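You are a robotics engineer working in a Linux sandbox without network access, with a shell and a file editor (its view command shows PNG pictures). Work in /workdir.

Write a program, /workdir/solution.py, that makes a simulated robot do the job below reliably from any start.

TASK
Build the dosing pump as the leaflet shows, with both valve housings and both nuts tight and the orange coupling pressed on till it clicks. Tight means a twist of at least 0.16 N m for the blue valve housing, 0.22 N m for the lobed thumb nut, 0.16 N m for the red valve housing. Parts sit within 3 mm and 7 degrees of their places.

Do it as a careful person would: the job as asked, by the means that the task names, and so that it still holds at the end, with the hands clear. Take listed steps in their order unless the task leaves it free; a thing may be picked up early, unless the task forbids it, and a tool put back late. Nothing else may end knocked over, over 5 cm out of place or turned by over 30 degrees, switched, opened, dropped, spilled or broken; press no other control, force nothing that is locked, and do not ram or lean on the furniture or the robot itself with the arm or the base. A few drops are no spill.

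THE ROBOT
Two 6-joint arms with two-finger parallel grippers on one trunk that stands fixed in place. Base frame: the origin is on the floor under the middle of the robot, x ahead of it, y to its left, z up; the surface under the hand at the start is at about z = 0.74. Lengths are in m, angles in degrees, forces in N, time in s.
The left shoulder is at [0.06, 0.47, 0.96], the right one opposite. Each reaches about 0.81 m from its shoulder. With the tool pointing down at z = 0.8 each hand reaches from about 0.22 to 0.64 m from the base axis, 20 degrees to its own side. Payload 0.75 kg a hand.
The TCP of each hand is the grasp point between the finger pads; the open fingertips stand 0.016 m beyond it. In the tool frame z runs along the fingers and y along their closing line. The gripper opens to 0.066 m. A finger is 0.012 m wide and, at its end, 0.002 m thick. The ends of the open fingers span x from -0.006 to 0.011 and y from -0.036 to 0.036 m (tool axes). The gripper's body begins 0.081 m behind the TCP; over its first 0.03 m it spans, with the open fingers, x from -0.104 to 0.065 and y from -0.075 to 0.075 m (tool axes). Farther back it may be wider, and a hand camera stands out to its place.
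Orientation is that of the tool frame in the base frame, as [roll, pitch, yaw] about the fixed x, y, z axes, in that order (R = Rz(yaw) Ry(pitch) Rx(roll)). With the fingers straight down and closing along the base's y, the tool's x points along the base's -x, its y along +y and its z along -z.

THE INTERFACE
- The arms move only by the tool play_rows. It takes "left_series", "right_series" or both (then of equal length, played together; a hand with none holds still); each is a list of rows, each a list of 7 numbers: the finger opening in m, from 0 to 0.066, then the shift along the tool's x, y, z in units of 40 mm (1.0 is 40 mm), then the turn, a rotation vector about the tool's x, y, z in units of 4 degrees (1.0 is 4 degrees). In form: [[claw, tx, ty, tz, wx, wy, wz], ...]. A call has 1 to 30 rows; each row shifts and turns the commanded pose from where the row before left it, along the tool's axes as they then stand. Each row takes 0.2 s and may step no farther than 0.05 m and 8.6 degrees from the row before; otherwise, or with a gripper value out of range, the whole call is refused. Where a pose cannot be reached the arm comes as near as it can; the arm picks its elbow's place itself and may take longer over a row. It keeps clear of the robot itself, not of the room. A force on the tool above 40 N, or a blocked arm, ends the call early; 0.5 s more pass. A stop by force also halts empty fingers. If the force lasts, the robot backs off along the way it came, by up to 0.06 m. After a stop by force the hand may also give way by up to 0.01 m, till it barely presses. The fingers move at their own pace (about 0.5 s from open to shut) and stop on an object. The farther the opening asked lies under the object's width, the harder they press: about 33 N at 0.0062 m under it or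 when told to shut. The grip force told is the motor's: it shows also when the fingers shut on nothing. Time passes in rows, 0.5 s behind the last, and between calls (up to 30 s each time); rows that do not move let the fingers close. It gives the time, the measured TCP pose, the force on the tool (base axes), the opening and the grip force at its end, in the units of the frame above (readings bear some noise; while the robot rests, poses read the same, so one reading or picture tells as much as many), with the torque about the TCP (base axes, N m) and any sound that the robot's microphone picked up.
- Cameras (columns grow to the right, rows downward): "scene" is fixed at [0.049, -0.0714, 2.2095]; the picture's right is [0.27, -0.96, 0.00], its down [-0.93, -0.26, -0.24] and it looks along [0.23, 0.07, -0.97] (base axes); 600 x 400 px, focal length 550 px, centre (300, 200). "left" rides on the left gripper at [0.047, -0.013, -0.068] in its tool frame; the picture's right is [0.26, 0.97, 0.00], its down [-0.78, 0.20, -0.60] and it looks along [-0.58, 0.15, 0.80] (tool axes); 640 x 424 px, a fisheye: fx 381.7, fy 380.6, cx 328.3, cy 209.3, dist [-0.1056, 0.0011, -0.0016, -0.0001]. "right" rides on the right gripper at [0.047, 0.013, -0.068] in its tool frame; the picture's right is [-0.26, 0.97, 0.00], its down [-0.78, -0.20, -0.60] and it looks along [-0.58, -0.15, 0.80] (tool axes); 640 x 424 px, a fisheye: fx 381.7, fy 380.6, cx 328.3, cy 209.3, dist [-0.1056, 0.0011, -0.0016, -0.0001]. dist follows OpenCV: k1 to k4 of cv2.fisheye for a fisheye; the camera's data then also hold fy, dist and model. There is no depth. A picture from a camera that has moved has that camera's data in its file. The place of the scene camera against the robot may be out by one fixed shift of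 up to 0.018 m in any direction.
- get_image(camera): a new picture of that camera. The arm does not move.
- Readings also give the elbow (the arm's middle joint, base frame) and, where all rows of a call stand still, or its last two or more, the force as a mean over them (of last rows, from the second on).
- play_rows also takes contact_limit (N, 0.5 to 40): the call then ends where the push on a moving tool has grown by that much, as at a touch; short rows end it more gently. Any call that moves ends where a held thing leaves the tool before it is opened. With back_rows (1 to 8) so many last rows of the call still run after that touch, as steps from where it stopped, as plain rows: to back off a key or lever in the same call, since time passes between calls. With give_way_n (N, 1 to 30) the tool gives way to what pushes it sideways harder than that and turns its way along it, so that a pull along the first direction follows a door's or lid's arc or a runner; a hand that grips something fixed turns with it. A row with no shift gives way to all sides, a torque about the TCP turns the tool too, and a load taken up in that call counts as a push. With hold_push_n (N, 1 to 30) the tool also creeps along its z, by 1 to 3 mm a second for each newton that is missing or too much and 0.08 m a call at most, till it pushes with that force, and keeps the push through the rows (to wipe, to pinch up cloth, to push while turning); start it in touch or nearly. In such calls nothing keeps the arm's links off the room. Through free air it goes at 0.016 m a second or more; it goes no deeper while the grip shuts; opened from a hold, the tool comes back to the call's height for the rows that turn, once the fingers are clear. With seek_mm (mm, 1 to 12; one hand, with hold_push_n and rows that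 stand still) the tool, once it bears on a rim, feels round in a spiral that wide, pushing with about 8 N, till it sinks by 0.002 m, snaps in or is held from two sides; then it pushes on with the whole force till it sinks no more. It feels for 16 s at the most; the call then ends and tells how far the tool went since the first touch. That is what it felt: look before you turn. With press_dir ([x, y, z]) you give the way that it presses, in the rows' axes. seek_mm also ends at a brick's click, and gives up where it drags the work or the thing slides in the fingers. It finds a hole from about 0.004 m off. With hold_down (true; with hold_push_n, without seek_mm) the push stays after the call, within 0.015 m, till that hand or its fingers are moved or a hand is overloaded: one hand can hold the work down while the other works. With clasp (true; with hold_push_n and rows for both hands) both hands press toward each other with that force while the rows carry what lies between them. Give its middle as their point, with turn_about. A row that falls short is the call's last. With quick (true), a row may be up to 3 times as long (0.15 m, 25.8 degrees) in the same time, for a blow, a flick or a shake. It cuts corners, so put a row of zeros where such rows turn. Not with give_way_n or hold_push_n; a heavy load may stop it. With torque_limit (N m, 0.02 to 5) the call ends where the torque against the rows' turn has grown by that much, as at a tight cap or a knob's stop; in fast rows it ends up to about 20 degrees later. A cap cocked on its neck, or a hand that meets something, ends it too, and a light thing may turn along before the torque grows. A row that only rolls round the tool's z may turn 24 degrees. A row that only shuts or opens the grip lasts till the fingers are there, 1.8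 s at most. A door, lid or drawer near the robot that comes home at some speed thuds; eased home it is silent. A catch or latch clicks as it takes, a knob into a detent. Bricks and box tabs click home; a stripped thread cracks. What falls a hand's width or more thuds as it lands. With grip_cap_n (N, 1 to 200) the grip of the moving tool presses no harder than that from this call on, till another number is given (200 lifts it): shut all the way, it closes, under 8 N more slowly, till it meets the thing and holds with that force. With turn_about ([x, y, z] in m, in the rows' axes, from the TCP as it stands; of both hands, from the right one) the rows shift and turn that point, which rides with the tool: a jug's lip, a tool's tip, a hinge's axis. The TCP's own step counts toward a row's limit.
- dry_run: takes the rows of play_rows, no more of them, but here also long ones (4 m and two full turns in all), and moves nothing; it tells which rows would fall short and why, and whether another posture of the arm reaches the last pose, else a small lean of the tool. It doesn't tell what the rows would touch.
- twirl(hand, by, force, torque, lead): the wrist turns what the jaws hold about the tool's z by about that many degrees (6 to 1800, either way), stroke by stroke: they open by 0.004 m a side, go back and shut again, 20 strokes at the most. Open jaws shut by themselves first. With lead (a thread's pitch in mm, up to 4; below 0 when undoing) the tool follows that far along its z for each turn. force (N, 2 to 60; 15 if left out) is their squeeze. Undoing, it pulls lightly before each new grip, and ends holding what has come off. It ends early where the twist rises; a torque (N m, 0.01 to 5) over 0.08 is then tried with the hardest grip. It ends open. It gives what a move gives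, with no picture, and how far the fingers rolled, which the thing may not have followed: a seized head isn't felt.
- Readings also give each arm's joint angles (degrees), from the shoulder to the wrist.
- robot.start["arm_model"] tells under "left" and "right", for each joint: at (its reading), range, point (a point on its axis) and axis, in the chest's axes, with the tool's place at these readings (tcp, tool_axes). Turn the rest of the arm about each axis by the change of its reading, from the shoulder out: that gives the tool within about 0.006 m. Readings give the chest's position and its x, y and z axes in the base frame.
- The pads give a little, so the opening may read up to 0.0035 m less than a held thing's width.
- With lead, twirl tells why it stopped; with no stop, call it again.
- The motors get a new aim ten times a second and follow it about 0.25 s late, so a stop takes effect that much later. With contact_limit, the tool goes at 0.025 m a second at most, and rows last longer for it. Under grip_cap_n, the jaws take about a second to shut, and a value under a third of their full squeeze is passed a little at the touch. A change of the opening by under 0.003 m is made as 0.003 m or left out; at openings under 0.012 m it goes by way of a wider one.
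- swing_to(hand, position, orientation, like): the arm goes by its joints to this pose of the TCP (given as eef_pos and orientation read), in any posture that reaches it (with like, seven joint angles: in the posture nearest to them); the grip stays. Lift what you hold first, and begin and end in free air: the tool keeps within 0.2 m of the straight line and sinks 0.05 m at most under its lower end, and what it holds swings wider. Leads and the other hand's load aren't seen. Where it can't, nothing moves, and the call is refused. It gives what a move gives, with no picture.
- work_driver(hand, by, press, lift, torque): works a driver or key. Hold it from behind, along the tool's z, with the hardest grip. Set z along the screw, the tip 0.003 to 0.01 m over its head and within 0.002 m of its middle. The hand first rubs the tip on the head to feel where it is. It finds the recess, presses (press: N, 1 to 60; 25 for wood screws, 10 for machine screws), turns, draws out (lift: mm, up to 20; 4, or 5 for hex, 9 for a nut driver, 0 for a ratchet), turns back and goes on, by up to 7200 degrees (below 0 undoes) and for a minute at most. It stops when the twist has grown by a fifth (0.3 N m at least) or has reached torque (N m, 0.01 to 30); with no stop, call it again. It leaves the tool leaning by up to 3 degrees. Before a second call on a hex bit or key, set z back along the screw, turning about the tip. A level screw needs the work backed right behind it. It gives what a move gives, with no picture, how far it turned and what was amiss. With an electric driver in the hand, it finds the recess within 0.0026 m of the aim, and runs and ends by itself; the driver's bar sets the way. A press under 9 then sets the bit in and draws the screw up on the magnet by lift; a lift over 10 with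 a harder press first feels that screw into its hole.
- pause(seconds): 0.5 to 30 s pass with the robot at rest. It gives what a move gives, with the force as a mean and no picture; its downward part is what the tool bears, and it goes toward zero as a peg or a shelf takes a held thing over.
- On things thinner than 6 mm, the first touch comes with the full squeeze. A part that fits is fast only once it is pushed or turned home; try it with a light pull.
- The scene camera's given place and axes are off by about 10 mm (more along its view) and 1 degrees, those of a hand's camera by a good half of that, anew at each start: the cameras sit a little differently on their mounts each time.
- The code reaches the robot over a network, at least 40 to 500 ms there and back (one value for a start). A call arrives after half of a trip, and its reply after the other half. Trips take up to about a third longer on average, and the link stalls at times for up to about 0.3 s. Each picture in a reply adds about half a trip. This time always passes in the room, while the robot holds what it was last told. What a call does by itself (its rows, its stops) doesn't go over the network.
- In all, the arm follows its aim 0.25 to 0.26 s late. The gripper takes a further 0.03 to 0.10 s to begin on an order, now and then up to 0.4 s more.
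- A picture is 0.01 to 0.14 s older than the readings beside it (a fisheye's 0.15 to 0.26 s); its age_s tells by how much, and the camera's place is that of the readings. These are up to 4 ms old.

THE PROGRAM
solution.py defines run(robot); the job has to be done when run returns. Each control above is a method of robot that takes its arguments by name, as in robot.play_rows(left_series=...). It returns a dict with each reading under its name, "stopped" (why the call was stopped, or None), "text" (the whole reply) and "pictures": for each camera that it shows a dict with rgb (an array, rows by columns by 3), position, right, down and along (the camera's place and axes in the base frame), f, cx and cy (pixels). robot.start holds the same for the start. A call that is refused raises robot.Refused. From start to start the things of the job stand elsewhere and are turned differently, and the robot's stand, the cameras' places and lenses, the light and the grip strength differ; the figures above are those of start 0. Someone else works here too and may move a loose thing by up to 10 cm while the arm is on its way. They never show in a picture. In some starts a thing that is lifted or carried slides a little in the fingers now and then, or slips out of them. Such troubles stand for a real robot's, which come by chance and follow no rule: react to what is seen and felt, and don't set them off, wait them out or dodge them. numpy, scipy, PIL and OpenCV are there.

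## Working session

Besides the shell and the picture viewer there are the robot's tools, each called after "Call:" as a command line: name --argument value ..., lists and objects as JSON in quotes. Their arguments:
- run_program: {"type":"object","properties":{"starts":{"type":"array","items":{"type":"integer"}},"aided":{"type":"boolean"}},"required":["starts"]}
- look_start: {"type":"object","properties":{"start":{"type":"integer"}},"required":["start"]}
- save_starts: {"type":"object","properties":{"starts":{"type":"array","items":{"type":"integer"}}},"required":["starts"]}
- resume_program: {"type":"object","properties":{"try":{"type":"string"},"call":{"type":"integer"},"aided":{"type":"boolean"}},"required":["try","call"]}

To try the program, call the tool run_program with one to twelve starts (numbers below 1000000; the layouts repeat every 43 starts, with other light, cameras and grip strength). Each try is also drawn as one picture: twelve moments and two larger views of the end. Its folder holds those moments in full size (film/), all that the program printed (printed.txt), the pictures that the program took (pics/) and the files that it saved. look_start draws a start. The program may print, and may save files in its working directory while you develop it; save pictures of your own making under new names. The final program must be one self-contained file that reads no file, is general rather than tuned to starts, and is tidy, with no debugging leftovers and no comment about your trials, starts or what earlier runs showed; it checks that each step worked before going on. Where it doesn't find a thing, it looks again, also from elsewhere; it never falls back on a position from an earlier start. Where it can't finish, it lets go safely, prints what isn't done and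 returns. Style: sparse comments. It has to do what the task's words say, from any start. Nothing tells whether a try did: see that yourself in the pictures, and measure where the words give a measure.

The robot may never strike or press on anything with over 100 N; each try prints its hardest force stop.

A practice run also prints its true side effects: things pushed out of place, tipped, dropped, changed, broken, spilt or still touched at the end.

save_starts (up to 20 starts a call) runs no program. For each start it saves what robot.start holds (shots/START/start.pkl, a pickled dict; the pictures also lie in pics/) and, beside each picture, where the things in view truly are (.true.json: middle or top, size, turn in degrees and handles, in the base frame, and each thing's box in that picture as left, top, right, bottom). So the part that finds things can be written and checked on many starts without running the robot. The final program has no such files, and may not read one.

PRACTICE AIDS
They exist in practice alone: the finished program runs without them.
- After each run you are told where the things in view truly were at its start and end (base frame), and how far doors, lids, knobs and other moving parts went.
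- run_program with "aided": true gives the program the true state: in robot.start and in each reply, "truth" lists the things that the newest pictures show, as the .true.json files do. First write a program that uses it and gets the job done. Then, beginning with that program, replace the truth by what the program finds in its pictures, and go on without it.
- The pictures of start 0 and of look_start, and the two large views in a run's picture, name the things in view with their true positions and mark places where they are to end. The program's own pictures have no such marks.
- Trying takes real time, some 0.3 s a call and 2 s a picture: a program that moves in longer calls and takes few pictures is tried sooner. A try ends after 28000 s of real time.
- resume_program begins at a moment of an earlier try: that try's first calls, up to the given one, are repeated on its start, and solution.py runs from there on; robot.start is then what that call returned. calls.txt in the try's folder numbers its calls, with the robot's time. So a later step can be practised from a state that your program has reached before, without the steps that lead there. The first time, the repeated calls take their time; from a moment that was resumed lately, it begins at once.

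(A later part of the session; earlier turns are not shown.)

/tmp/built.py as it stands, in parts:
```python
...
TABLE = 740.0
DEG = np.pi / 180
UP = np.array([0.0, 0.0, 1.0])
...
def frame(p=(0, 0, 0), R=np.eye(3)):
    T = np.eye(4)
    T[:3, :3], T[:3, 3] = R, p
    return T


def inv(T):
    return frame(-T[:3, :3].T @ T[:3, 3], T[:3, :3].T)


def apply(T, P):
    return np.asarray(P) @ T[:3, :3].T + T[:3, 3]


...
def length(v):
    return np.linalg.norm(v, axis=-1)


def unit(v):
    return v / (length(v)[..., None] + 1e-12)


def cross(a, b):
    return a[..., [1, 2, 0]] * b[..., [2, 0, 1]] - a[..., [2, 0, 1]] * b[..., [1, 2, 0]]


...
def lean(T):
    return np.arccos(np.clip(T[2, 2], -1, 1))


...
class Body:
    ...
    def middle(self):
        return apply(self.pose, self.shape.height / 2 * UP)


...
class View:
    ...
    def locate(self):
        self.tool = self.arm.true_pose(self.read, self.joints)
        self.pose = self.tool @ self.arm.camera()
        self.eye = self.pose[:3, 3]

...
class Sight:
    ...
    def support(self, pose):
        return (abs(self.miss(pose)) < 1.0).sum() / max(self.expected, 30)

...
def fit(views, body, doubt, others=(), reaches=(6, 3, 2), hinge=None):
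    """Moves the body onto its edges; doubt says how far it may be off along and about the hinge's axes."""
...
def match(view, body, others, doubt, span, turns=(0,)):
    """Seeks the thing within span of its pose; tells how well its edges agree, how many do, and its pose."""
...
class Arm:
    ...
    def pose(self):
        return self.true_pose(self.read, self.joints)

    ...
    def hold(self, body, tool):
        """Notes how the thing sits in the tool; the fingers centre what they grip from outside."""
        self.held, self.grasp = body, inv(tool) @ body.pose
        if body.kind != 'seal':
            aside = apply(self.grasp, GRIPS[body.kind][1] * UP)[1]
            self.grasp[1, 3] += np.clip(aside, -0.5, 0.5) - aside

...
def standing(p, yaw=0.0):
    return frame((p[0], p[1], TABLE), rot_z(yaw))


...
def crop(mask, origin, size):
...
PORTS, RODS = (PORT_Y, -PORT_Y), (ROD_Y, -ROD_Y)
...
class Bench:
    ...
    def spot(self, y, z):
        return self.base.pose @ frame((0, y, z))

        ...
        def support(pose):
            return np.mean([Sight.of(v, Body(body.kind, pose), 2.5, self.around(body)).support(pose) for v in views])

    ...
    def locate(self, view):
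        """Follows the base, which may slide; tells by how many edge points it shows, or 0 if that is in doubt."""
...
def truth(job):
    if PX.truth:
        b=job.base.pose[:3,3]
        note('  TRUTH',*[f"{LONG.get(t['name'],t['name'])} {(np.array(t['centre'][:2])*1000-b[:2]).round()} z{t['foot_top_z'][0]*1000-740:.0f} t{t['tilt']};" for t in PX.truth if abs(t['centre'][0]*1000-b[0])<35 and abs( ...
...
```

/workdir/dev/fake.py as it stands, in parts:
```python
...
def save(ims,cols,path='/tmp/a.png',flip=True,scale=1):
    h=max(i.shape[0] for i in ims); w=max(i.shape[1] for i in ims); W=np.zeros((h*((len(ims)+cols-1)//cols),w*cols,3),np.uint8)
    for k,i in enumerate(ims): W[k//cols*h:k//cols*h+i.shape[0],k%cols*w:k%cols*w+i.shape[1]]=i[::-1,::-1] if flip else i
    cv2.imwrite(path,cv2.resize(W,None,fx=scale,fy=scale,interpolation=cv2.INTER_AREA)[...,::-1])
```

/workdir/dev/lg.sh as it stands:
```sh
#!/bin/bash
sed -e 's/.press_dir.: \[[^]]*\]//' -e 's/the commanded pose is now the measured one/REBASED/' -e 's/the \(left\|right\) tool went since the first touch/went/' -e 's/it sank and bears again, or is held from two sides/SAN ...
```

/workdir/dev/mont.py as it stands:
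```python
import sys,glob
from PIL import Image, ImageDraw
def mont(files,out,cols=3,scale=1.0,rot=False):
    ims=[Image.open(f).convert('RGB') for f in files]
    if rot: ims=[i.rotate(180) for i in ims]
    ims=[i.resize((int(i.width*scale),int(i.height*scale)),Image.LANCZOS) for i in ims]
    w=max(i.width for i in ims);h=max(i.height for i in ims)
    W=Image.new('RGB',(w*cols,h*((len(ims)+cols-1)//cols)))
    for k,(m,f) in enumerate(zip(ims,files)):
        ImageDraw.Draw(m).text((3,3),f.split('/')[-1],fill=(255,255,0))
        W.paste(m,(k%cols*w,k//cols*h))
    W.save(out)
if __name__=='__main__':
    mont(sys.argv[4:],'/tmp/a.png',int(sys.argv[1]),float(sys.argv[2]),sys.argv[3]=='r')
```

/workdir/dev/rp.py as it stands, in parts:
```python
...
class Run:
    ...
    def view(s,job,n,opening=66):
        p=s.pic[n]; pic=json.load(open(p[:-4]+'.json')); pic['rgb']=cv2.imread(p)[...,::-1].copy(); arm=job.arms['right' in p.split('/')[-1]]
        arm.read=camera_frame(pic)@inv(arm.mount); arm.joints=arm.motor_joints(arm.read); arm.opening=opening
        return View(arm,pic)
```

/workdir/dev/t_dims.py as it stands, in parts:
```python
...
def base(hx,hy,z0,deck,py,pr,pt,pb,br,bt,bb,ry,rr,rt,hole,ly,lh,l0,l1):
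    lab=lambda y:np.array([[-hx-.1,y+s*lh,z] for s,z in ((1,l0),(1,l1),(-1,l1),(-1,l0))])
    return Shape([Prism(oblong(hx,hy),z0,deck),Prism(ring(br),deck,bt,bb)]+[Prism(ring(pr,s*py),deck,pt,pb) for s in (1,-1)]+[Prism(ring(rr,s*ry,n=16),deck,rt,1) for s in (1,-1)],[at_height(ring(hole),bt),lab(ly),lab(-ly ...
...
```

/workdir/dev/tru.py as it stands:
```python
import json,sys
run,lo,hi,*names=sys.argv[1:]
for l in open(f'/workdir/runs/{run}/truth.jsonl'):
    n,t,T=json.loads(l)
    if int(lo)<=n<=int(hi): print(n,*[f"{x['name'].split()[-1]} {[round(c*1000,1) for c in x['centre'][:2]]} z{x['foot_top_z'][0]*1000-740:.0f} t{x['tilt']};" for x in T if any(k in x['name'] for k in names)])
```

```bash
cd /workdir; dev/lg.sh 041_start59 200 | awk '$1>=800 && $1<=945' | grep -v TRUTH | cut -c1-190; python3 dev/tru.py 041_start59 805 935 nut block | cut -c1-200; cd runs/041_start59; ls | grep -E 'o_0(8|9)' | tr '\n' ' '
```

```text
 803   look nut support 0.49 patch 0.89 [0.6 0.3] tilt 0 [-13.  10. 135.  -1.  35.  -6.]
 808   approach 6 [-0.1 -0.1 -0.6  0.2  0.4 -0.2]
 810   shut 32.4 32.9 support 0.41 [0.8 1.2] [ 1.5  0.5 12.1]
 813   hold 32.4 n 122 support 0.87 fav 0.24 [ 0.1  0.6 -0.1] [-0. -0.  0.] est lean 0.5 foot [ 340.5 -535.4  766.4]
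 813   short 0
 816   hold 32.4 n 122 support 0.72 fav 0.24 [ 0.1  0.6 -0.1] [-0. -0.  0.] est lean 1.9 foot [ 431.4 -100.1  895.7]
 816   base support 0.82 n 111 [-0.9 -0.3  0.3] z 0.7 yaw -0.3
 820   approach True 5 off [ 0.  -0.   3.8] tilt [-0.3  0.5 -0.2] F [0.2 0.  1.1] t 1473.5
 821   press off [2.4 1.8 1.4] tilt [ 0.2 -0.1 -0.3] F [ 2.1  2.2 16.9] t 1475.4
 822   hold 32.4 n 122 support 0.77 fav 0.24 [ 0.1  0.6 -0.1] [-0. -0.  0.] est lean 0.3 foot [436.  -96.1 888.3]
 823   stroke 195 [3.6 4.  9. ] [-0.04  0.12  0.01] 32.4
 825     >> {} heard: thud
 827   base support 0.69 n 483 [ 0.6 -1.  -0.3] z 0.3 yaw -0.1
 827   gauge nut support 0.22 [ 0.4  0.1 -2.6] z 143.0 own 0.02
 831   base support 0.73 n 711 [ 0.4  0.5 -0.2] z 0.2 yaw 0.0
 831   gauge nut support 0.22 [ 0.2 -0.2  0.7] z 146.3 own 0.00
 834   base support 0.66 n 684 [-0.1  0.2 -0.3] z -0.1 yaw -0.5
 834   gauge nut support 0.18 [-0.   0.5 -3.2] z 142.4 own 0.00
 834 TROUBLE the nut is not in its place
 864   found nut 10 [ 218. -207.  752.] score 0.56 False
 864 MOVE nut right cost 4.0 at [ 218. -207.  752.] to [ 433. -195.  886.]
 867   look nut support 0.37 patch 0.65 [-0.2 -0.3] tilt 7 [  57.   15.  127.    5.   43. -133.]
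 871   approach 5 [ 0.3 -0.7 -0.4 -0.2 -0.1 -0.1]
 873   shut 33.5 32.5 support 0.28 [2.4 0.1] [ 2.2  0.5 11.8]
 876   hold 33.5 n 93 support 0.25 fav 0.24 [-0.2  0.  -0.3] [-0.  0.  0.] est lean 0.1 foot [ 220.  -204.5  766.8]
 876   short 0
 879   hold 33.5 n 93 support 0.23 fav 0.24 [-0.1  0.2  0. ] [-0. -0.  0.] est lean 0.8 foot [ 435.4 -194.   907.8]
 879   base support 0.75 n 385 [-0.   0.8  0.6] z 0.6 yaw -0.3
 882   approach True 4 off [-0.2 -0.1  5.6] tilt [-0.1 -0.1  0.1] F [1.8 1.2 2.8] t 1576.7
 883   press off [0.9 0.8 1.4] tilt [ 0.1 -0.4  0. ] F [ 1.7  0.1 12.7] t 1578.7
 884   hold 33.5 n 93 support 0.28 fav 0.24 [ 0.  -0.1  0. ] [-0.   0.1  0. ] est lean 0.5 foot [ 435.1 -193.   888. ]
 885   stroke 195 [ -6.8 -10.3   6.5] [-0.06 -0.04  0.11] 33.5
 890   base support 0.80 n 267 [-0.8 -1.2  0.1] z 0.6 yaw 0.3
 890   gauge nut support 0.20 [ 0.1  0.  -2.7] z 142.9 own 0.01
 894   base support 0.70 n 686 [ 0.3  0.  -0.3] z 0.3 yaw -0.1
 894   gauge nut support 0.16 [ 0.3 -0.1 -1.9] z 143.8 own 0.00
 897   base support 0.69 n 219 [-0.1 -0.  -0.3] z 0.0 yaw 0.7
 897   gauge nut support 0.18 [-0.6 -0.2  6.6] z 152.2 own 0.00
 897 TROUBLE the nut is not in its place
 903   found nut 2 [ 477. -132.  752.] score 0.78 False
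 903 MOVE nut right cost 4.0 at [ 609. -140.  752.] to [ 433. -196.  886.]
 906   look nut support 0.53 patch 0.84 [-0.1  0.2] tilt 14 [32. 62. 40. -3. 64. -8.]
 912   approach 7 [-0.2  0.9  2.7  0.2 -0.3  0.2]
 914   shut 32.4 33.4 support 0.38 [ 0.1 -0.9] [0.7 0.5 8.7]
 917   hold 32.4 n 119 support 0.87 fav 0.24 [-0.   0.6  0. ] [-0.  -0.2  0. ] est lean 0.2 foot [ 608.9 -140.4  765.9]
 917   short 0
 920   hold 32.4 n 119 support 0.76 fav 0.24 [-0.   0.6  0. ] [-0.  -0.1  0. ] est lean 1.9 foot [ 436.2 -194.3  913.9]
 920   base support 0.67 n 309 [-0.   1.4  0.6] z 0.6 yaw -0.1
 925   approach True 6 off [ 0.2 -0.5  4.7] tilt [ 0.1 -0.6  0.1] F [-0.3 -0.1  1. ] t 1648.1
 926   press off [ 1.8 -0.1 -0. ] tilt [ 0.5 -0.7 -0.4] F [-1.7 -3.  15.8] t 1650.1
 927   hold 32.4 n 119 support 0.48 fav 0.24 [0.4 0.4 0.6] [-0.   0.2  0. ] est lean 0.8 foot [ 434.9 -193.8  886.1]
 928   stroke 195 [ -7.5 -10.5   4.7] [ 0.17 -0.13  0.07] 32.4
 933   base support 0.68 n 307 [ 1.4 -1.3  0.1] z 0.7 yaw 0.0
 933   gauge nut support 0.40 [ 0.7  0.6 -0.3] z 145.4 own 0.85
 936   strokes right 0.0 156.29065238662287 239.99999999999997
 937   base support 0.71 n 876 [-0.2  0.2 -0.3] z 0.3 yaw 0.2
 942   approach 6 [ 0.1  0.1  0.7 -0.1  0.1  0.1]
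 945   stroke 239 [-5.5 -2.8  4.5] [ 0.   -0.13  0.05] 32.4
810 nut [606.0, -144.0] z0 t0;
813 nut [606.0, -144.0] z0 t0;
816 nut [606.0, -144.0] z0 t0;
822 nut [606.0, -144.0] z0 t0;
827 nut [606.0, -144.0] z0 t0;
831 nut [606.0, -144.0] z0 t0;
834 nut [606.0, -144.0] z0 t0;
837 nut [606.0, -144.0] z0 t0;
840 nut [606.0, -144.0] z0 t0;
843 nut [606.0, -144.0] z0 t0;
846 nut [606.0, -144.0] z0 t0;
849 nut [606.0, -144.0] z0 t0;
852 nut [606.0, -144.0] z0 t0;
855 nut [606.0, -144.0] z0 t0;
858 nut [606.0, -144.0] z0 t0;
861 nut [606.0, -144.0] z0 t0;
864 nut [606.0, -144.0] z0 t0;
867 nut [606.0, -144.0] z0 t0;
873 nut [606.0, -144.0] z0 t0;
876 nut [606.0, -144.0] z0 t0;
879 nut [606.0, -144.0] z0 t0;
884 nut [606.0, -144.0] z0 t0;
890 nut [606.0, -144.0] z0 t0;
894 nut [606.0, -144.0] z0 t0;
897 nut [606.0, -144.0] z0 t0;
900 nut [606.0, -144.0] z0 t0;
903 nut [606.0, -144.0] z0 t0;
906 nut [606.0, -144.0] z0 t0;
914 nut [606.0, -145.0] z0 t0;
917 nut [606.0, -145.0] z26 t0;
920 nut [433.0, -198.0] z173 t2;
927 nut [431.0, -198.0] z146 t0;
933 nut [431.0, -198.0] z146 t0;
o_0810_shut.jpg o_0816_base.jpg o_0822_in.jpg o_0827_done.jpg o_0831_done.jpg o_0834_done.jpg o_0837_for.jpg o_0840_for.jpg o_0843_for.jpg o_0846_for.jpg o_0849_for.jpg o_0852_for.jpg o_0855_for.jpg o_0858_for.jpg o_0861_for.jpg o_0864_for.jpg o_0873_shut.jpg o_0876_slid.jpg o_0879_base.jpg o_0879_slid.jpg o_0884_in.jpg o_0884_slid.jpg o_0890_done.jpg o_0894_done.jpg o_0897_done.jpg o_0900_for.jpg o_0903_for.jpg o_0914_shut.jpg o_0920_base.jpg o_0927_in.jpg o_0927_slid.jpg o_0933_done.jpg o_0937_tw.jpg o_0950_tw.jpg o_0959_tw.jpg o_0967_tw.jpg o_0976_tw.jpg o_0989_tw.jpg 
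```

```bash
cd /workdir/runs/041_start59; python3 ../../dev/mont.py 2 1.0 n o_0816_base.jpg o_0822_in.jpg o_0873_shut.jpg o_0903_for.jpg; cd ..; cd ..; dev/lg.sh 041_start53 200 | awk '/MOVE seal/{f=1} f{print} /MOVE barrel/{exit}' | cut -c1-200; ls runs/041_start53 | grep -E 'o_0(5|6|7)' | tr '\n' ' '
```

```text
 623 MOVE seal left cost 11.1 at [453. 343. 744.] to [ 484. -100.  782.]
 628   look seal support 0.47 patch 0.79 [-2.4  3.3] tilt 51 [ -32.   54.   73.   33.   94. -143.]
 631   approach 4 [ 0.   0.4 -0.6 -0.3 -0.3 -0.3]
 633   shut 5.5 15.8 support 0.41 [-1.3  2.7] [ 6.9 21.  18.7]
 635   hold 5.5 n 124 support 0.95 fav 0.24 [ 0.  0. -0.] [ 0.   0.1 -0. ] est lean 0.2 foot [448.2 349.1 761.1]
 635   short 0
 638   hold 5.5 n 124 support 0.72 fav 0.24 [0.1 0.  0. ] [ 0.   0.1 -0. ] est lean 1.1 foot [483.7 -99.7 795.5]
 638   base support 0.57 n 1124 [ 0.6 -0.   1.6] z 1.8 yaw -1.0
 640   approach True 3 off [0.1 0.  3.1] tilt [ 0.   0.2 -0.1] F [-1.9  2.   1.6] t 982.9
 646   approach True 7 off [-1.2  0.4 -2.3] tilt [ 0.5 -0.1  0.1] F [-1.2  2.1  1.4] t 988.6
 651   base support 0.68 n 984 [0.2 0.1 0.1] z 1.9 yaw -1.2
 651   gauge seal support 0.33 [0.2 0.1 0.7] z 28.7 own 0.81
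 651   TRUTH cage [  -9. -103.] z50 t0; cage [ -5. 101.] z50 t0; seal [-12.   1.] z26 t26; blue [ -5. 101.] z29 t0; red [  -9. -103.] z29 t0; base [-7. -1.] z0 t0;
 651 CHECKPOINT seal t 993.3 clock 15:11:10 cpu 76
 651 MOVE barrel right cost 3.3 at [294.  -4. 777.] to [ 485. -100.  778.]
o_0506_shut.jpg o_0512_base.jpg o_0523_in.jpg o_0529_done.jpg o_0532_tw.jpg o_0543_tw.jpg o_0554_tw.jpg o_0565_tw.jpg o_0578_tw.jpg o_0587_tw.jpg o_0594_tw.jpg o_0600_tw.jpg o_0606_tw.jpg o_0612_tw.jpg o_0623_done.jpg o_0633_shut.jpg o_0638_base.jpg o_0651_done.jpg o_0664_shut.jpg o_0670_base.jpg o_0688_base.jpg o_0688_slid.jpg o_0701_in.jpg o_0701_slid.jpg o_0706_done.jpg o_0710_done.jpg o_0713_done.jpg o_0716_for.jpg o_0719_for.jpg o_0722_gone.jpg o_0726_for.jpg o_0729_for.jpg o_0732_for.jpg o_0735_gone.jpg o_0741_for.jpg o_0744_for.jpg o_0747_for.jpg o_0750_for.jpg o_0753_for.jpg o_0756_for.jpg o_0759_for.jpg o_0762_for.jpg o_0765_for.jpg o_0768_for.jpg o_0771_for.jpg o_0774_for.jpg o_0777_for.jpg o_0783_for.jpg o_0786_for.jpg o_0789_for.jpg o_0792_for.jpg o_0795_for.jpg o_0798_for.jpg 
```

View /tmp/a.png

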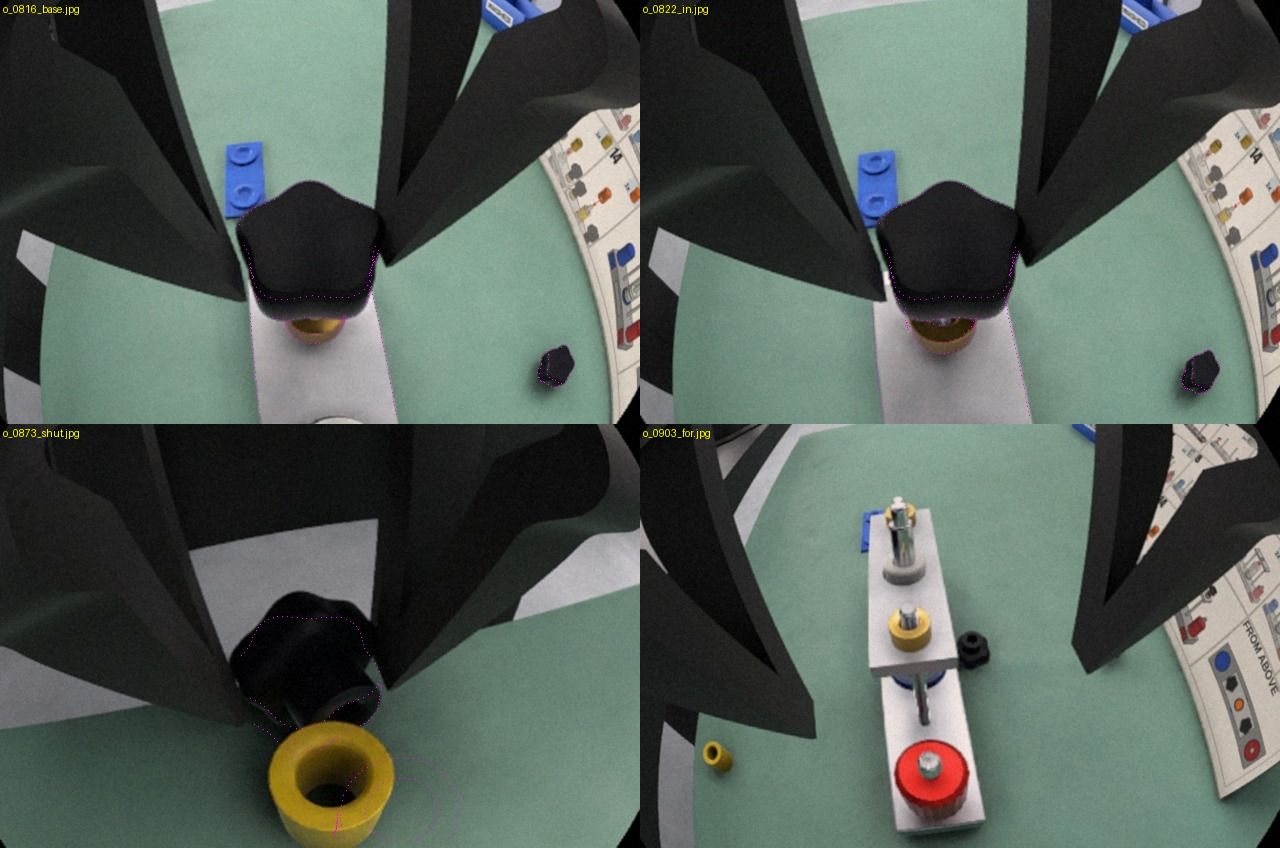

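```bash
cd /workdir/runs/041_start53; python3 ../../dev/mont.py 2 1.0 n o_0633_shut.jpg o_0638_base.jpg o_0651_done.jpg ../041_start54/$(ls ../041_start54 | grep done | sed -n 11p); cd /workdir; for r in runs/039_* runs/041_*; do n=$(basename $r); dev/lg.sh $n 400 | awk -v n=$n '/MOVE seal/{f=1} f&&/look seal|shut|approach (True|False)|gauge seal|base support/{s=s" | "$0; if(/gauge seal/){print n, s; s="";f=0}}' | sed -e 's/tilt \[[^]]*\]//g' -e 's/ t [0-9.]*//g' -e 's/F \[[^]]*\]//g' -e 's/support/s/g' -e 's/patch [0-9.]*//' -e 's/\(tilt -*[0-9]*\) \[[^]]*\]/\1/' -e 's/base s [0-9.]* n [0-9]* \[[^]]*\]//g' -e 's/yaw [-0-9.]*//g' -e 's/approach//g' -e 's/  */ /g' | cut -c1-330; done
```

```text
039_start10 | 700 look seal s 0.48 [-3.4 2.6] tilt 51 | 707 shut 5.4 17.0 s 0.35 [-2.9 2.1] [ 7.6 20.6 16.2] | 713 z 1.5 | 723 True 11 off [-0.7 -0.5 0. ] | 725 True 3 off [-0.6 -0.4 -2. ] | 730 z 1.5 | 730 gauge seal s 0.33 [-0. 1.5 1. ] z 29.0 own 0.45
039_start13 | 584 look seal s 0.49 [0.2 0.3] tilt 46 | 589 shut 4.7 17.6 s 0.49 [ 3.5 -2.2] [ 7.5 -18.7 15.6] | 595 z 0.4 | 602 True 8 off [ 0.2 -0.1 2.4] | 608 True 7 off [ 0.2 -0.4 -1.6] | 612 z 0.3 | 612 gauge seal s 0.46 [0.3 0.1 3.9] z 31.9 own 0.21
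039_start14 | 630 look seal s 0.48 [-1.5 1.1] tilt 48 | 638 shut 4.6 17.2 s 0.56 [-1.7 1.2] [ 8.2 20.6 15.8] | 644 z 1.1 | 648 True 5 off [0.3 0.8 2.4] | 651 True 4 off [ 0.3 0.5 -2.7] | 656 z 1.3 | 656 gauge seal s 0.39 [-0. 0.2 -1.2] z 26.8 own 0.53
039_start15 | 576 look seal s 0.45 [-0.3 -3.2] tilt 46 | 585 shut 5.8 17.2 s 0.34 [-1.6 -5.1] [ 4.4 20.7 17.5] | 591 z 1.6 | 594 True 4 off [ 0.5 -0.8 2.9] | 599 True 6 off [ 0.8 -0.3 -1.3] | 604 z 1.8 | 604 gauge seal s 0.34 [0.1 0.1 5.6] z 33.6 own 0.67
039_start18 | 517 look seal s 0.51 [-1.2 0.5] tilt 46 | 523 shut 4.9 16.9 s 0.44 [-1.2 -2.2] [ 7.7 -18.9 16. ] | 530 z 0.1 | 534 True 5 off [0.2 1. 2.5] | 538 True 5 off [-0.1 -0. -1.7] | 543 z 0.3 | 543 gauge seal s 0.37 [ 0.2 -0.2 6. ] z 34.0 own 0.30
039_start19 | 582 look seal s 0.55 [0.5 0.9] tilt 44 | 590 shut 4.7 16.9 s 0.58 [-0.8 1. ] [ 7.5 -18.8 15.4] | 596 z 0.8 | 603 True 8 off [-0.9 -0.5 2.3] | 605 True 3 off [ 0.1 0.4 -1.6] | 610 z 0.7 | 610 gauge seal s 0.76 [-0.2 0.8 -0.5] z 27.5 own 0.17
039_start8 | 694 look seal s 0.43 [-1.1 -1.2] tilt 46 | 702 shut 5.7 16.5 s 0.41 [ 0.1 -2.4] [ 6.3 -18.1 15.5] | 709 z 0.9 | 715 True 7 off [-0.4 0. 2.5] | 723 False 9 off [ 0.6 -0.6 -0.3] | 728 z 0.7 | 728 gauge seal s 0.37 [-0.3 -0.5 5.9] z 33.9 own 0.34
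039_start9 | 673 look seal s 0.46 [ 0.2 -1. ] tilt 51 | 679 shut 5.3 16.0 s 0.45 [ 1. -2.5] [ 6.1 18.6 16.5] | 686 z 1.3 | 690 True 5 off [-0.6 -0.2 2.1] | 700 True 11 off [ 1.1 0.9 -2. ] | 705 z 1.5 | 705 gauge seal s 0.31 [-0.2 -0.1 4.8] z 32.8 own 0.51
041_start47 | 511 look seal s 0.56 [-0.3 -1.4] tilt 46 | 517 shut 4.8 16.5 s 0.44 [ 1.6 -5. ] [ 6.8 -18.9 17.9] | 525 z 0.6 | 529 True 5 off [-0.2 -0.4 3.2] | 533 True 5 off [ 0.3 -0. -2.9] | 538 z 0.6 | 538 gauge seal s 0.38 [-0.1 -0.7 5.2] z 33.2 own 0.30
041_start50 | 625 look seal s 0.43 [-0.2 0.3] tilt 42 | 630 shut 4.8 12.8 s 0.47 [ 2.9 -1.9] [ 8.6 20.4 18.3] | 636 z 1.5 | 641 True 6 off [0.8 0.6 1.9] | 647 True 7 off [-0.4 1.1 -2.3] | 652 z 1.3 | 652 gauge seal s 0.32 [-0. 0.3 3. ] z 31.0 own 0.76
041_start51 | 635 look seal s 0.49 [-0.8 -0.9] tilt 46 | 641 shut 5.2 16.8 s 0.41 [ 2.3 -3.5] [ 7.3 -19.4 16.5] | 648 z 0.7 | 650 True 3 off [0.5 0.1 1.3] | 655 True 6 off [-0.4 0.9 -1.5] | 660 z 0.7 | 660 gauge seal s 0.33 [ 0.1 -0.2 6. ] z 34.0 own 0.23
041_start53 | 628 look seal s 0.47 [-2.4 3.3] tilt 51 | 633 shut 5.5 15.8 s 0.41 [-1.3 2.7] [ 6.9 21. 18.7] | 638 z 1.8 | 640 True 3 off [0.1 0. 3.1] | 646 True 7 off [-1.2 0.4 -2.3] | 651 z 1.9 | 651 gauge seal s 0.33 [0.2 0.1 0.7] z 28.7 own 0.81
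041_start54 | 655 look seal s 0.46 [-0.8 -0.5] tilt 43 | 661 shut 4.8 17.3 s 0.47 [ 2.6 -0.4] [ 7.6 -19. 16.1] | 668 z 0.3 | 674 True 7 off [-1.2 -0.5 1.6] | 678 True 5 off [-0. 0.5 -2.4] | 683 z 0.5 | 683 gauge seal s 0.33 [ 0.4 -0.3 3.3] z 31.3 own 0.22
041_start58 | 598 look seal s 0.47 [-0.8 -1.7] tilt 46 | 605 shut 5.3 16.9 s 0.47 [ 0.6 -3.6] [ 6.4 20.2 16.4] | 611 z 1.2 | 620 True 10 off [-0.4 -0.9 1.4] | 621 True 2 off [-0.6 -0. -1.6] | 626 z 0.7 | 626 gauge seal s 0.39 [-0.2 0.7 4.7] z 32.7 own 0.73
041_start59 | 568 look seal s 0.49 [-0.1 3.7] tilt 46 | 576 shut 5.1 17.0 s 0.26 [-1.3 3.3] [ 7.3 22.3 17.6] | 582 z 1.2 | 586 True 5 off [-0.6 -0.4 3.1] | 590 True 5 off [-1.3 0.2 -5.1] | 594 z 1.0 | 594 gauge seal s 0.30 [-0.4 -0.2 4.6] z 32.6 own 0.44
041_start60 | 705 look seal s 0.46 [-0. 2.5] tilt 43 | 711 shut 5.3 16.8 s 0.35 [0.3 1.1] [ 8.4 -20.8 16.2] | 716 z 1.7 | 720 True 5 off [0.5 0.7 2.3] | 723 True 4 off [ 0.8 -0. -1.4] | 727 z 2.1 | 727 gauge seal s 0.66 [-0.9 0.1 0.3] z 28.3 own 0.36
041_start61 | 563 look seal s 0.47 [-0.4 -0.1] tilt 46 | 569 shut 5.0 17.0 s 0.39 [ 1.6 -2.3] [ 7.5 -18.6 17. ] | 576 z 0.1 | 587 False 12 off [-0.4 0.2 4.4] | 593 True 7 off [ 0.2 -0.4 -1.6] | 598 z 0.6 | 598 gauge seal s 0.33 [ 0.1 0. -1.5] z 26.5 own 0.37
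041_start62 | 628 look seal s 0.52 [-0.6 -1. ] tilt 43 | 635 shut 4.8 17.5 s 0.49 [ 0.2 -2.3] [ 8. 20.7 16.5] | 641 z 1.3 | 647 True 7 off [-0.8 0.9 1.8] | 650 True 4 off [ 0.3 0.4 -2.1] | 655 z 1.2 | 655 gauge seal s 0.74 [-0.7 0.2 0.1] z 28.1 own 0.55
```

View /tmp/a.png

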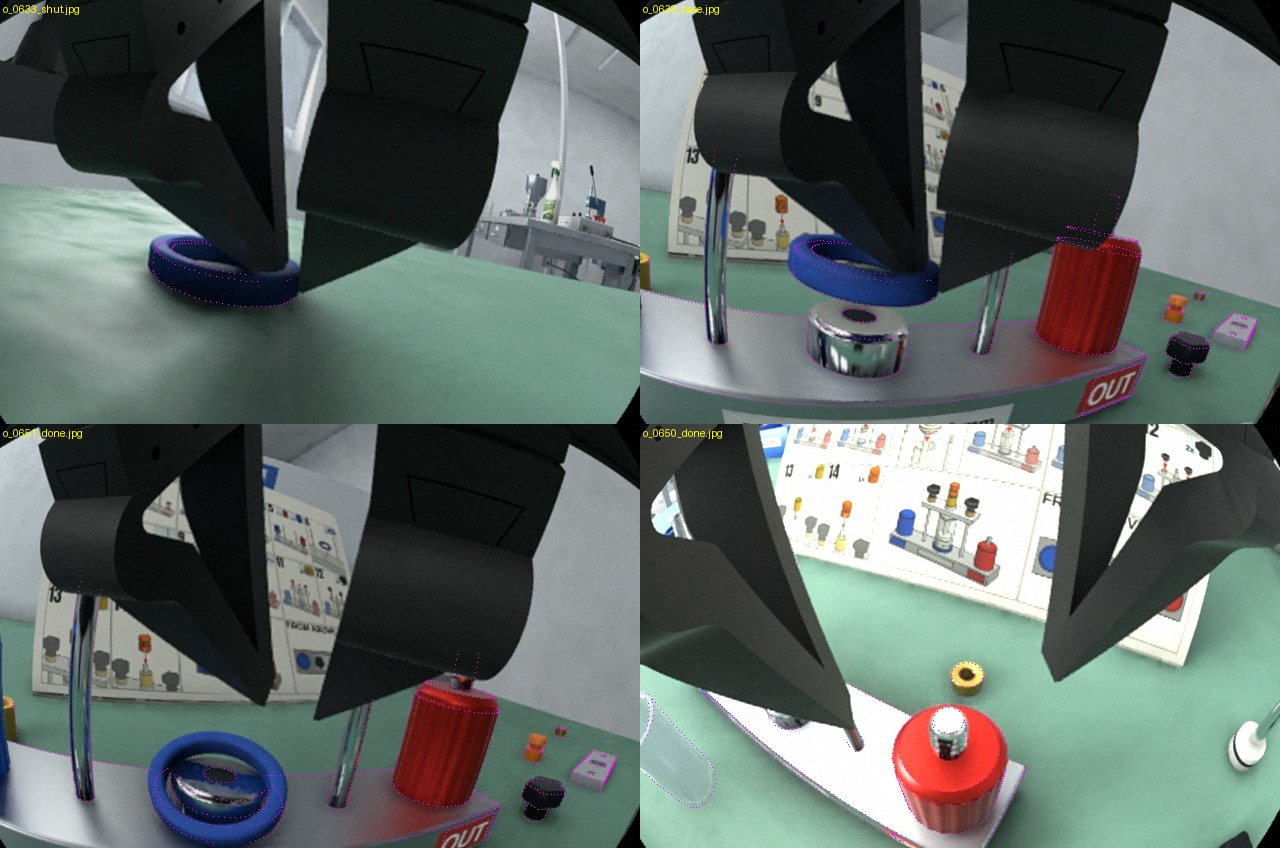

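```bash
cd /workdir; for r in runs/039_* runs/041_*; do n=$(basename $r); k=$(dev/lg.sh $n 400 | awk '/gauge seal/{print $1; exit}'); [ -n "$k" ] && echo $n $(python3 dev/tru.py $n $k $k seal base | cut -c1-150) && echo $r/o_$(printf %04d $k)_done.jpg >> /tmp/seals.txt; done; python3 - <<'E'
from PIL import Image,ImageDraw
fs=open('/tmp/seals.txt').read().split()
W=Image.new('RGB',(6*260,3*200))
for k,f in enumerate(fs[:18]):
    im=Image.open('/workdir/'+f); 
    c=im.crop((110,190,530,424)).resize((260,145)); ImageDraw.Draw(c).text((2,2),f[5:16],fill=(255,255,0)); W.paste(c,(k%6*260,k//6*150))
W.crop((0,0,1560,450)).save('/tmp/a.png')
E
rm /tmp/seals.txt
```

```text
039_start10 730 seal [479.0, -99.0] z27 t17;
039_start13 612 seal [429.0, -2.0] z28 t14;
039_start14 656 seal [479.0, -51.0] z29 t8;
039_start15 604 seal [426.0, -52.0] z24 t23;
039_start18 543 seal [428.0, 48.0] z25 t22;
039_start19 610 seal [380.0, -50.0] z28 t0;
039_start8 728 seal [478.0, -1.0] z27 t16;
039_start9 705 seal [475.0, -204.0] z25 t23;
041_start47 538 seal [478.0, -2.0] z27 t16;
041_start50 652 seal [454.0, -22.0] z25 t22;
041_start51 660 seal [478.0, -2.0] z26 t19;
041_start53 651 seal [473.0, -99.0] z26 t26;
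041_start54 683 seal [429.0, 48.0] z28 t14;
041_start58 626 seal [427.0, -50.0] z25 t22;
041_start59 594 seal [431.0, -149.0] z25 t21;
041_start60 727 seal [477.0, 48.0] z28 t0;
041_start61 598 seal [427.0, 48.0] z25 t22;
041_start62 655 seal [379.0, -51.0] z28 t0;
```

View /tmp/a.png

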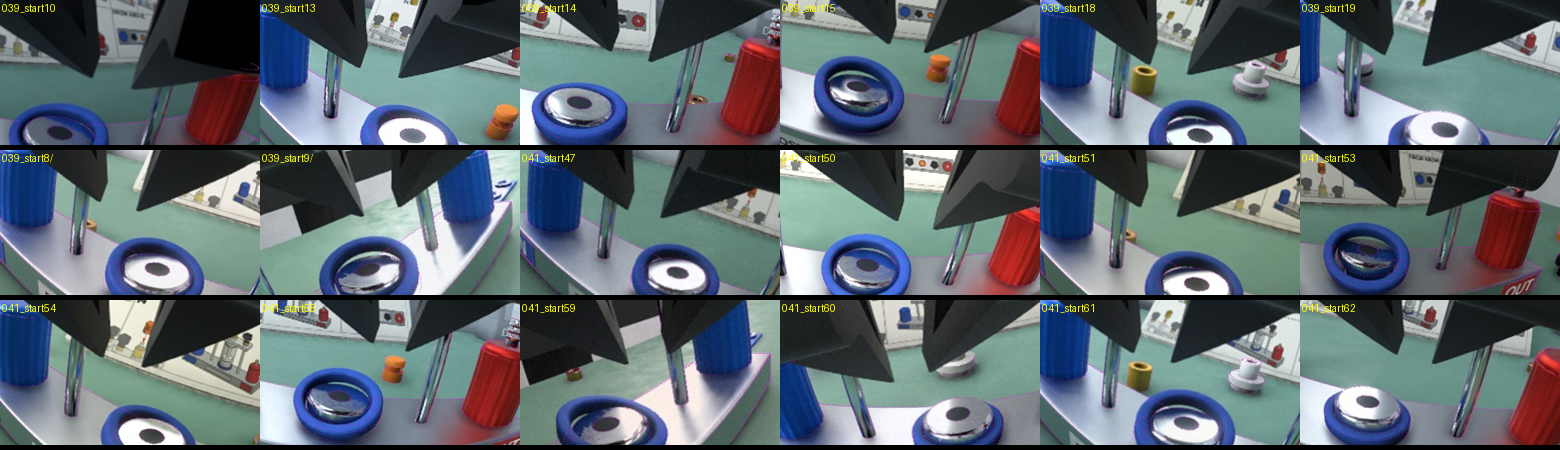

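```bash
cd /workdir/dev; cat > t_seal.py <<'E'
from rp import *
import re
rows=[]
for d in sorted(glob.glob('/workdir/runs/039_*')+glob.glob('/workdir/runs/041_*')):
    R=Run(d.split('/')[-1]); i=[k for k,l in enumerate(R.log) if 'MOVE seal' in l]
    if not i: continue
    L=R.log[i[0]:]; sh=next(l for l in L if 'shut' in l); n=int(sh.split()[0]); op=float(sh.split()[2]); nb=int(next(l for l in L if 'base support' in l).split()[0])
    job=R.job(n); v=R.view(job,n,op); seal=next(b for b in job.loose if b.kind=='seal')
    tr=lambda n,name:next((np.array(t['centre'])*1000 for t in R.truth[n] if name in t['name']),None)
    t=tr(n,'seal'); seal.pose=standing(t)
    vb=R.view(job,nb,op); job.locate(vb); ts=tr(nb,'seal')
    cs=[np.array(t['centre'])*1000 for t in R.truth[nb] if 'cage' in t['name']]
    tb=np.mean(cs,0)
    fw=unit((job.base.pose[:3,3]-vb.eye)*[1,1,0]); side=cross(UP,fw)
    out=[]
    for dz in (0.01,1,3):
        b=Body('seal',seal.pose); s,_,b.pose=match(v,b,[],np.array([4,4,dz,1e-4,1e-4,1e-4]),6)
        g=inv(v.tool)@b.pose; e=(vb.tool@g)[:3,3]-job.base.pose[:3,3]-(ts-tb)
        out.append([s,e@fw,e@side,b.pose[2,3]-TABLE,*apply(g,[0,0,4])])
    b=Body('seal',vb.tool@g); s=fit([vb],b,np.array([3,3,3,.02,.02,1e-4]),[],(6,4,2.5))[0].support(b.pose); e=b.pose[:3,3]-job.base.pose[:3,3]-(ts-tb)
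    print(d[-11:],*['| s%.2f fw %4.1f sd %4.1f z %4.1f g[%4.1f %5.1f %4.1f]'%tuple(o) for o in out[::2]],'| s%.2f fw %4.1f sd %4.1f'%(s,e@fw,e@side),'bz %.1f'%(job.base.pose[2,3]-TABLE)); rows.append(out)
rows=np.array(rows); print(rows.mean(0).round(2)); print(rows.std(0).round(2))
E
python3 t_seal.py
```

```text
039_start10 | s0.36 fw  2.2 sd  0.0 z  0.0 g[ 7.7  20.9 16.1] | s0.57 fw  0.0 sd -0.1 z  1.2 g[ 8.1  20.0 13.8] | s0.69 fw  0.1 sd  0.2 bz 1.5
039_start13 | s0.40 fw  0.5 sd  0.7 z  0.0 g[ 7.8 -19.1 15.3] | s0.49 fw -0.5 sd  0.5 z  0.6 g[ 8.1 -19.1 14.1] | s0.64 fw -0.6 sd  0.4 bz 0.4
039_start14 | s0.56 fw  1.7 sd  0.4 z  0.0 g[ 8.2  20.6 15.9] | s0.60 fw -1.0 sd  0.5 z  1.2 g[ 9.0  19.6 13.2] | s0.69 fw -0.6 sd  0.5 bz 1.1
039_start15 | s0.34 fw  3.7 sd -0.7 z  0.0 g[ 4.4  20.7 17.5] | s0.49 fw -1.6 sd -0.7 z  2.0 g[ 6.4  19.1 12.5] | s0.75 fw -0.7 sd -0.3 bz 1.6
039_start18 | s0.44 fw  1.8 sd  0.7 z  0.0 g[ 7.8 -18.9 15.9] | s0.54 fw -0.2 sd  0.1 z  0.9 g[ 8.4 -19.1 13.8] | s0.70 fw  0.3 sd  0.0 bz 0.1
039_start19 | s0.23 fw 10.6 sd 10.4 z -0.0 g[ 1.2  -9.1 21.5] | s0.23 fw  2.2 sd  5.4 z  1.1 g[ 6.6 -13.7 14.8] | s0.20 fw  0.6 sd  5.6 bz 0.8
/039_start8 | s0.40 fw  1.8 sd  0.7 z  0.0 g[ 6.2 -18.1 15.6] | s0.51 fw  0.4 sd  0.6 z  0.7 g[ 6.7 -18.1 14.1] | s0.65 fw -0.7 sd -0.1 bz 0.9
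/039_start9 | s0.43 fw  3.9 sd -0.6 z  0.0 g[ 6.1  18.7 16.4] | s0.53 fw -1.3 sd -0.6 z  2.1 g[ 7.8  18.2 11.1] | s0.64 fw -0.3 sd -0.5 bz 1.3
041_start47 | s0.45 fw  1.7 sd  1.5 z  0.0 g[ 6.8 -18.9 18.0] | s0.62 fw -2.2 sd  0.9 z  2.0 g[ 8.0 -19.2 13.8] | s0.33 fw -4.8 sd  1.7 bz 0.7
041_start50 | s0.45 fw  0.8 sd -1.0 z -0.0 g[ 8.6  20.4 18.3] | s0.61 fw -2.0 sd -0.4 z  1.9 g[ 9.3  20.1 14.9] | s0.68 fw -1.2 sd -0.4 bz 1.6
041_start51 | s0.39 fw -31.2 sd -95.9 z  0.0 g[ 7.2 -19.3 16.7] | s0.53 fw -34.5 sd -96.3 z  1.8 g[ 8.2 -19.4 13.0] | s0.65 fw -33.3 sd -96.3 bz 0.6
041_start53 | s0.39 fw  4.7 sd -0.2 z  0.0 g[ 7.0  21.1 18.7] | s0.54 fw -0.8 sd  0.1 z  2.1 g[ 8.6  19.5 13.3] | s0.72 fw -1.0 sd  0.3 bz 1.8
041_start54 | s0.44 fw  1.8 sd  0.4 z -0.0 g[ 7.6 -19.0 16.1] | s0.54 fw -1.3 sd -0.3 z  1.9 g[ 8.6 -19.3 12.6] | s0.68 fw  0.3 sd -0.4 bz 0.3
041_start58 | s0.48 fw  2.4 sd -0.2 z  0.0 g[ 6.4  20.4 16.4] | s0.51 fw -4.1 sd -0.8 z  2.3 g[ 8.8  18.1 10.3] | s0.72 fw -1.4 sd -0.1 bz 1.1
041_start59 | s0.21 fw  3.3 sd  0.8 z  0.0 g[ 7.1  22.0 17.9] | s0.24 fw  1.0 sd  2.5 z  1.0 g[ 8.1  23.3 15.4] | s0.34 fw -3.5 sd  2.0 bz 1.3
041_start60 | s0.40 fw  3.0 sd  0.2 z  0.0 g[ 5.8 -20.4 18.8] | s0.61 fw -0.5 sd -0.6 z  2.2 g[ 6.9 -19.9 14.7] | s0.67 fw -0.6 sd -0.8 bz 1.7
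041_start61 | s0.39 fw  2.7 sd  1.2 z  0.0 g[ 7.5 -18.5 17.0] | s0.48 fw  0.9 sd  1.0 z  0.9 g[ 8.0 -18.6 15.1] | s0.66 fw  0.1 sd  0.5 bz 0.1
041_start62 | s0.49 fw  0.3 sd -0.2 z  0.0 g[ 8.1  20.5 16.4] | s0.53 fw -2.0 sd -0.4 z  1.4 g[ 8.7  19.6 14.0] | s0.69 fw -1.4 sd -0.2 bz 1.3
[[ 0.4   0.88 -4.55  0.    6.74  1.33 17.13]
 [ 0.51 -1.93 -5.07  1.3   7.7   0.55 14.22]
 [ 0.51 -2.64 -4.93  1.52  8.02  0.63 13.58]]
[[ 0.08  8.08 22.28  0.    1.67 19.4   1.49]
 [ 0.1   8.23 22.15  0.64  1.36 19.44  1.72]
 [ 0.1   7.86 22.21  0.56  0.83 19.17  1.3 ]]
```

```bash
cd /workdir/dev; cat > t_grasp.py <<'E'
from rp import *
import sys,collections
from multiprocessing import Pool
NM={'seat':'valve seat','ball':'valve ball','cage':'ball cage','spacer':'spacer','seal':'seal','barrel':'pump barrel','piston':'piston','gland':'gland','yoke':'yoke','sleeve':'sleeve','blue':'blue valve','nut':'nut','coupling':'coupling'}
def one(d):
    R=Run(d.split('/')[-1]); res=[]
    for i,l in enumerate(R.log):
        if ' MOVE ' not in l: continue
        kind=l.split()[2]
        if kind=='red': continue
        L=[]
        for x in R.log[i+1:]:
            L.append(x)
            if 'base support' in x or 'TROUBLE' in x: break
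        if 'TROUBLE' in L[-1] or any(' hold ' in x and 'fav 0.24' not in x for x in L): continue
        sh=next((x for x in L if 'shut' in x),None)
        if not sh: continue
        n=int(sh.split()[0]); op=float(sh.split()[2]); nb=int(L[-1].split()[0])
        job=R.job(n); v=R.view(job,n,op); vb=R.view(job,nb,op)
        near=lambda n,p:min((t for t in R.truth[n] if NM[kind] in t['name']),key=lambda t:length(np.array(t['centre'])*1000-p),default=None)
        t=near(n,v.tool[:3,3]); ts=near(nb,vb.tool[:3,3])
        if t is None or length(np.array(t['centre'][:2])*1000-v.tool[:2,3])>90: continue
        b0=min((b for b in job.loose if b.kind==kind),key=lambda b:length(b.middle-np.array(t['centre'])*1000))
        bs=[np.array(x['centre'][:2])*1000 for x in R.truth[nb] if x['name'] in('pump base','pump block')]
        se=[np.array(x['centre'][:2])*1000 for x in R.truth[nb] if 'valve seat' in x['name'] or 'ball cage' in x['name']]
        tb=None
        if bs: tb=bs[0]
        else:
            e=[np.mean([p for p in se if length(p-job.spot(y,0)[:2,3])<20],0) for y in PORTS]
            if np.all([np.size(x)==2 for x in e]): tb=np.mean(e,0)
        if tb is None: continue
        job.base.pose[:2,3]=tb; job.loose=[b for b in job.loose if b is not b0]
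        held=Body(kind,frame(np.array([*(np.array(ts['centre'][:2])*1000),ts['foot_top_z'][0]*1000]))); job.loose.append(held)
        if not job.locate(vb): continue
        job.loose.remove(held)
        fw=unit((held.middle-vb.eye)*[1,1,0]); side=cross(UP,fw); out=[]
        c=np.array(t['centre'])*1000; est=re.findall(r'foot \[(.*)\]',next(x for x in L if ' hold ' in x))[0]; est=np.array(est.split(),float)
        for dz in (0.01,0.5,1,3):
            b=Body(kind,frame(np.r_[(c[:2]+est[:2])/2,TABLE],b0.pose[:3,:3])); turns=np.array({'nut': np.arange(-36, 36, 9), 'yoke': np.arange(-6, 7, 2)}.get(kind,[0]))*DEG
            s,_,b.pose=match(v,b,job.bodies,np.array([4,4,dz,1e-4,1e-4,.2 if len(turns)>1 else 1e-4]),4,turns)
            z=b.pose[2,3]-TABLE; a=v.arm; a.hold(b,v.tool); b.pose=vb.tool@a.grasp; a.held=None
            e=np.r_[b.middle[:2]-job.base.pose[:2,3]-(np.array(ts['centre'][:2])*1000-tb),b.middle[2]-job.base.pose[2,3]-(ts['centre'][2]*1000-740)]
            out.append([s,e@fw,e@side,e[2],z])
        res.append((kind,np.pi-lean(v.tool),out))
    return res
import re
if __name__=='__main__':
    res=sum(Pool(2).map(one,sorted(glob.glob('/workdir/runs/039_*')+glob.glob('/workdir/runs/041_*'))),[])
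    pickle.dump(res,open('/tmp/grasp.pkl','wb'))
    for kind in NM:
        A=np.array([o for k,t,o in res if k==kind])
        if len(A):
            med=np.median(A,0); mad=1.48*np.median(abs(A-med),0)
            print(f'{kind:8s} n{len(A):3d}',*['| s%.2f fw %4.1f±%.1f sd %4.1f±%.1f z %4.1f±%.1f'%(m[0],m[1],s[1],m[2],s[2],m[3],s[3]) for m,s in zip(med[[0,2,3]],mad[[0,2,3]])],'dz %.1f'%med[3,4])
E
time python3 t_grasp.py 2>&1 | grep -v -i warn | tail -20
```

```text
                    ~~~~^^^^^^^^^^^^^^^
    return list(map(*args))
  File "/workdir/dev/t_grasp.py", line 23, in one
    b0=min((b for b in job.loose if b.kind==kind),key=lambda b:length(b.middle-np.array(t['centre'])*1000))
ValueError: min() iterable argument is empty
"""

The above exception was the direct cause of the following exception:

Traceback (most recent call last):
  File "/workdir/dev/t_grasp.py", line 48, in <module>
    res=sum(Pool(2).map(one,sorted(glob.glob('/workdir/runs/039_*')+glob.glob('/workdir/runs/041_*'))),[])
            ~~~~~~~~~~~^^^^^^^^^^^^^^^^^^^^^^^^^^^^^^^^^^^^^^^^^^^^^^^^^^^^^^^^^^^^^^^^^^^^^^^^^^^^^^^
ValueError: min() iterable argument is empty
real	1m18.590s
user	2m18.383s
sys	0m1.449s
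```

```bash
cd /workdir/dev; sed -i "s/key=lambda b:length(b.middle-np.array(t\['centre'\])\*1000))$/key=lambda b:length(b.middle-np.array(t['centre'])*1000),default=None)\n        if b0 is None: continue/" t_grasp.py; time OMP_NUM_THREADS=1 python3 t_grasp.py 2>&1 | grep -v -i warn | tail -20
```

```text
  return _methods._mean(a, axis=axis, dtype=dtype,
  ret = ret.dtype.type(ret / rcount)
  return _methods._mean(a, axis=axis, dtype=dtype,
  ret = ret.dtype.type(ret / rcount)
seat     n 11 | s0.55 fw  0.7±1.4 sd -0.3±2.3 z -0.4±1.0 | s0.57 fw -0.4±1.7 sd -0.4±2.2 z -0.2±0.7 | s0.57 fw -0.5±1.9 sd -0.4±2.1 z -0.0±0.5 dz 0.2
ball     n 23 | s0.84 fw -0.1±0.8 sd  0.3±0.7 z -0.5±0.4 | s0.83 fw  0.0±0.8 sd  0.3±0.8 z -0.2±0.5 | s0.84 fw  0.1±1.1 sd  0.3±0.8 z -0.1±0.4 dz 0.4
cage     n 24 | s0.55 fw -0.9±1.3 sd  0.2±0.8 z  0.5±0.5 | s0.70 fw -1.5±1.2 sd  0.3±0.8 z  1.3±0.6 | s0.70 fw -1.5±1.2 sd  0.3±0.8 z  1.4±0.6 dz 1.2
spacer   n 16 | s0.57 fw  0.7±4.1 sd -2.2±4.0 z  0.2±0.6 | s0.69 fw  0.2±4.6 sd -2.2±4.0 z  1.4±0.5 | s0.71 fw  0.1±4.2 sd -2.2±3.9 z  1.5±0.5 dz 1.4
seal     n  7 | s0.46 fw  2.8±1.6 sd  1.0±1.1 z -1.0±0.5 | s0.53 fw  1.1±3.5 sd  0.8±2.0 z  0.8±0.5 | s0.53 fw  0.9±3.2 sd  0.8±2.0 z  0.8±0.5 dz 1.5
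barrel   n  8 | s0.58 fw  2.0±1.4 sd  0.0±0.9 z  0.4±1.0 | s0.74 fw  1.7±2.9 sd  0.0±1.0 z  1.2±1.2 | s0.75 fw  1.6±2.9 sd  0.0±1.0 z  1.3±1.1 dz 1.0
piston   n  9 | s0.64 fw  0.8±1.2 sd  0.2±2.0 z  0.4±0.6 | s0.69 fw  1.1±1.2 sd  0.2±2.0 z  0.7±0.4 | s0.70 fw  1.2±2.0 sd  0.2±2.0 z  0.8±0.3 dz 0.6
gland    n  7 | s0.57 fw  0.6±2.5 sd  0.9±2.2 z  0.3±0.7 | s0.64 fw  0.4±2.0 sd  1.0±2.0 z  0.5±0.8 | s0.63 fw  0.4±2.0 sd  1.0±2.0 z  0.5±0.9 dz 0.2
sleeve   n  6 | s0.54 fw  0.7±2.7 sd -2.5±3.9 z -0.1±0.3 | s0.64 fw -1.2±2.4 sd -2.6±3.8 z  1.5±0.2 | s0.64 fw -1.1±2.4 sd -2.6±3.8 z  1.5±0.2 dz 1.6
blue     n 11 | s0.51 fw  0.2±0.8 sd  0.5±0.6 z  0.4±0.4 | s0.77 fw -0.7±0.7 sd  0.7±0.5 z  1.2±0.4 | s0.77 fw -0.7±0.7 sd  0.7±0.5 z  1.2±0.4 dz 0.8
nut      n  9 | s0.46 fw -0.5±3.0 sd -1.9±4.3 z -0.4±0.5 | s0.58 fw -0.9±2.4 sd -1.8±4.5 z  0.8±0.7 | s0.58 fw -0.9±2.0 sd -1.8±4.5 z  0.9±0.7 dz 0.9
real	1m18.600s
user	2m16.371s
sys	0m1.565s
```

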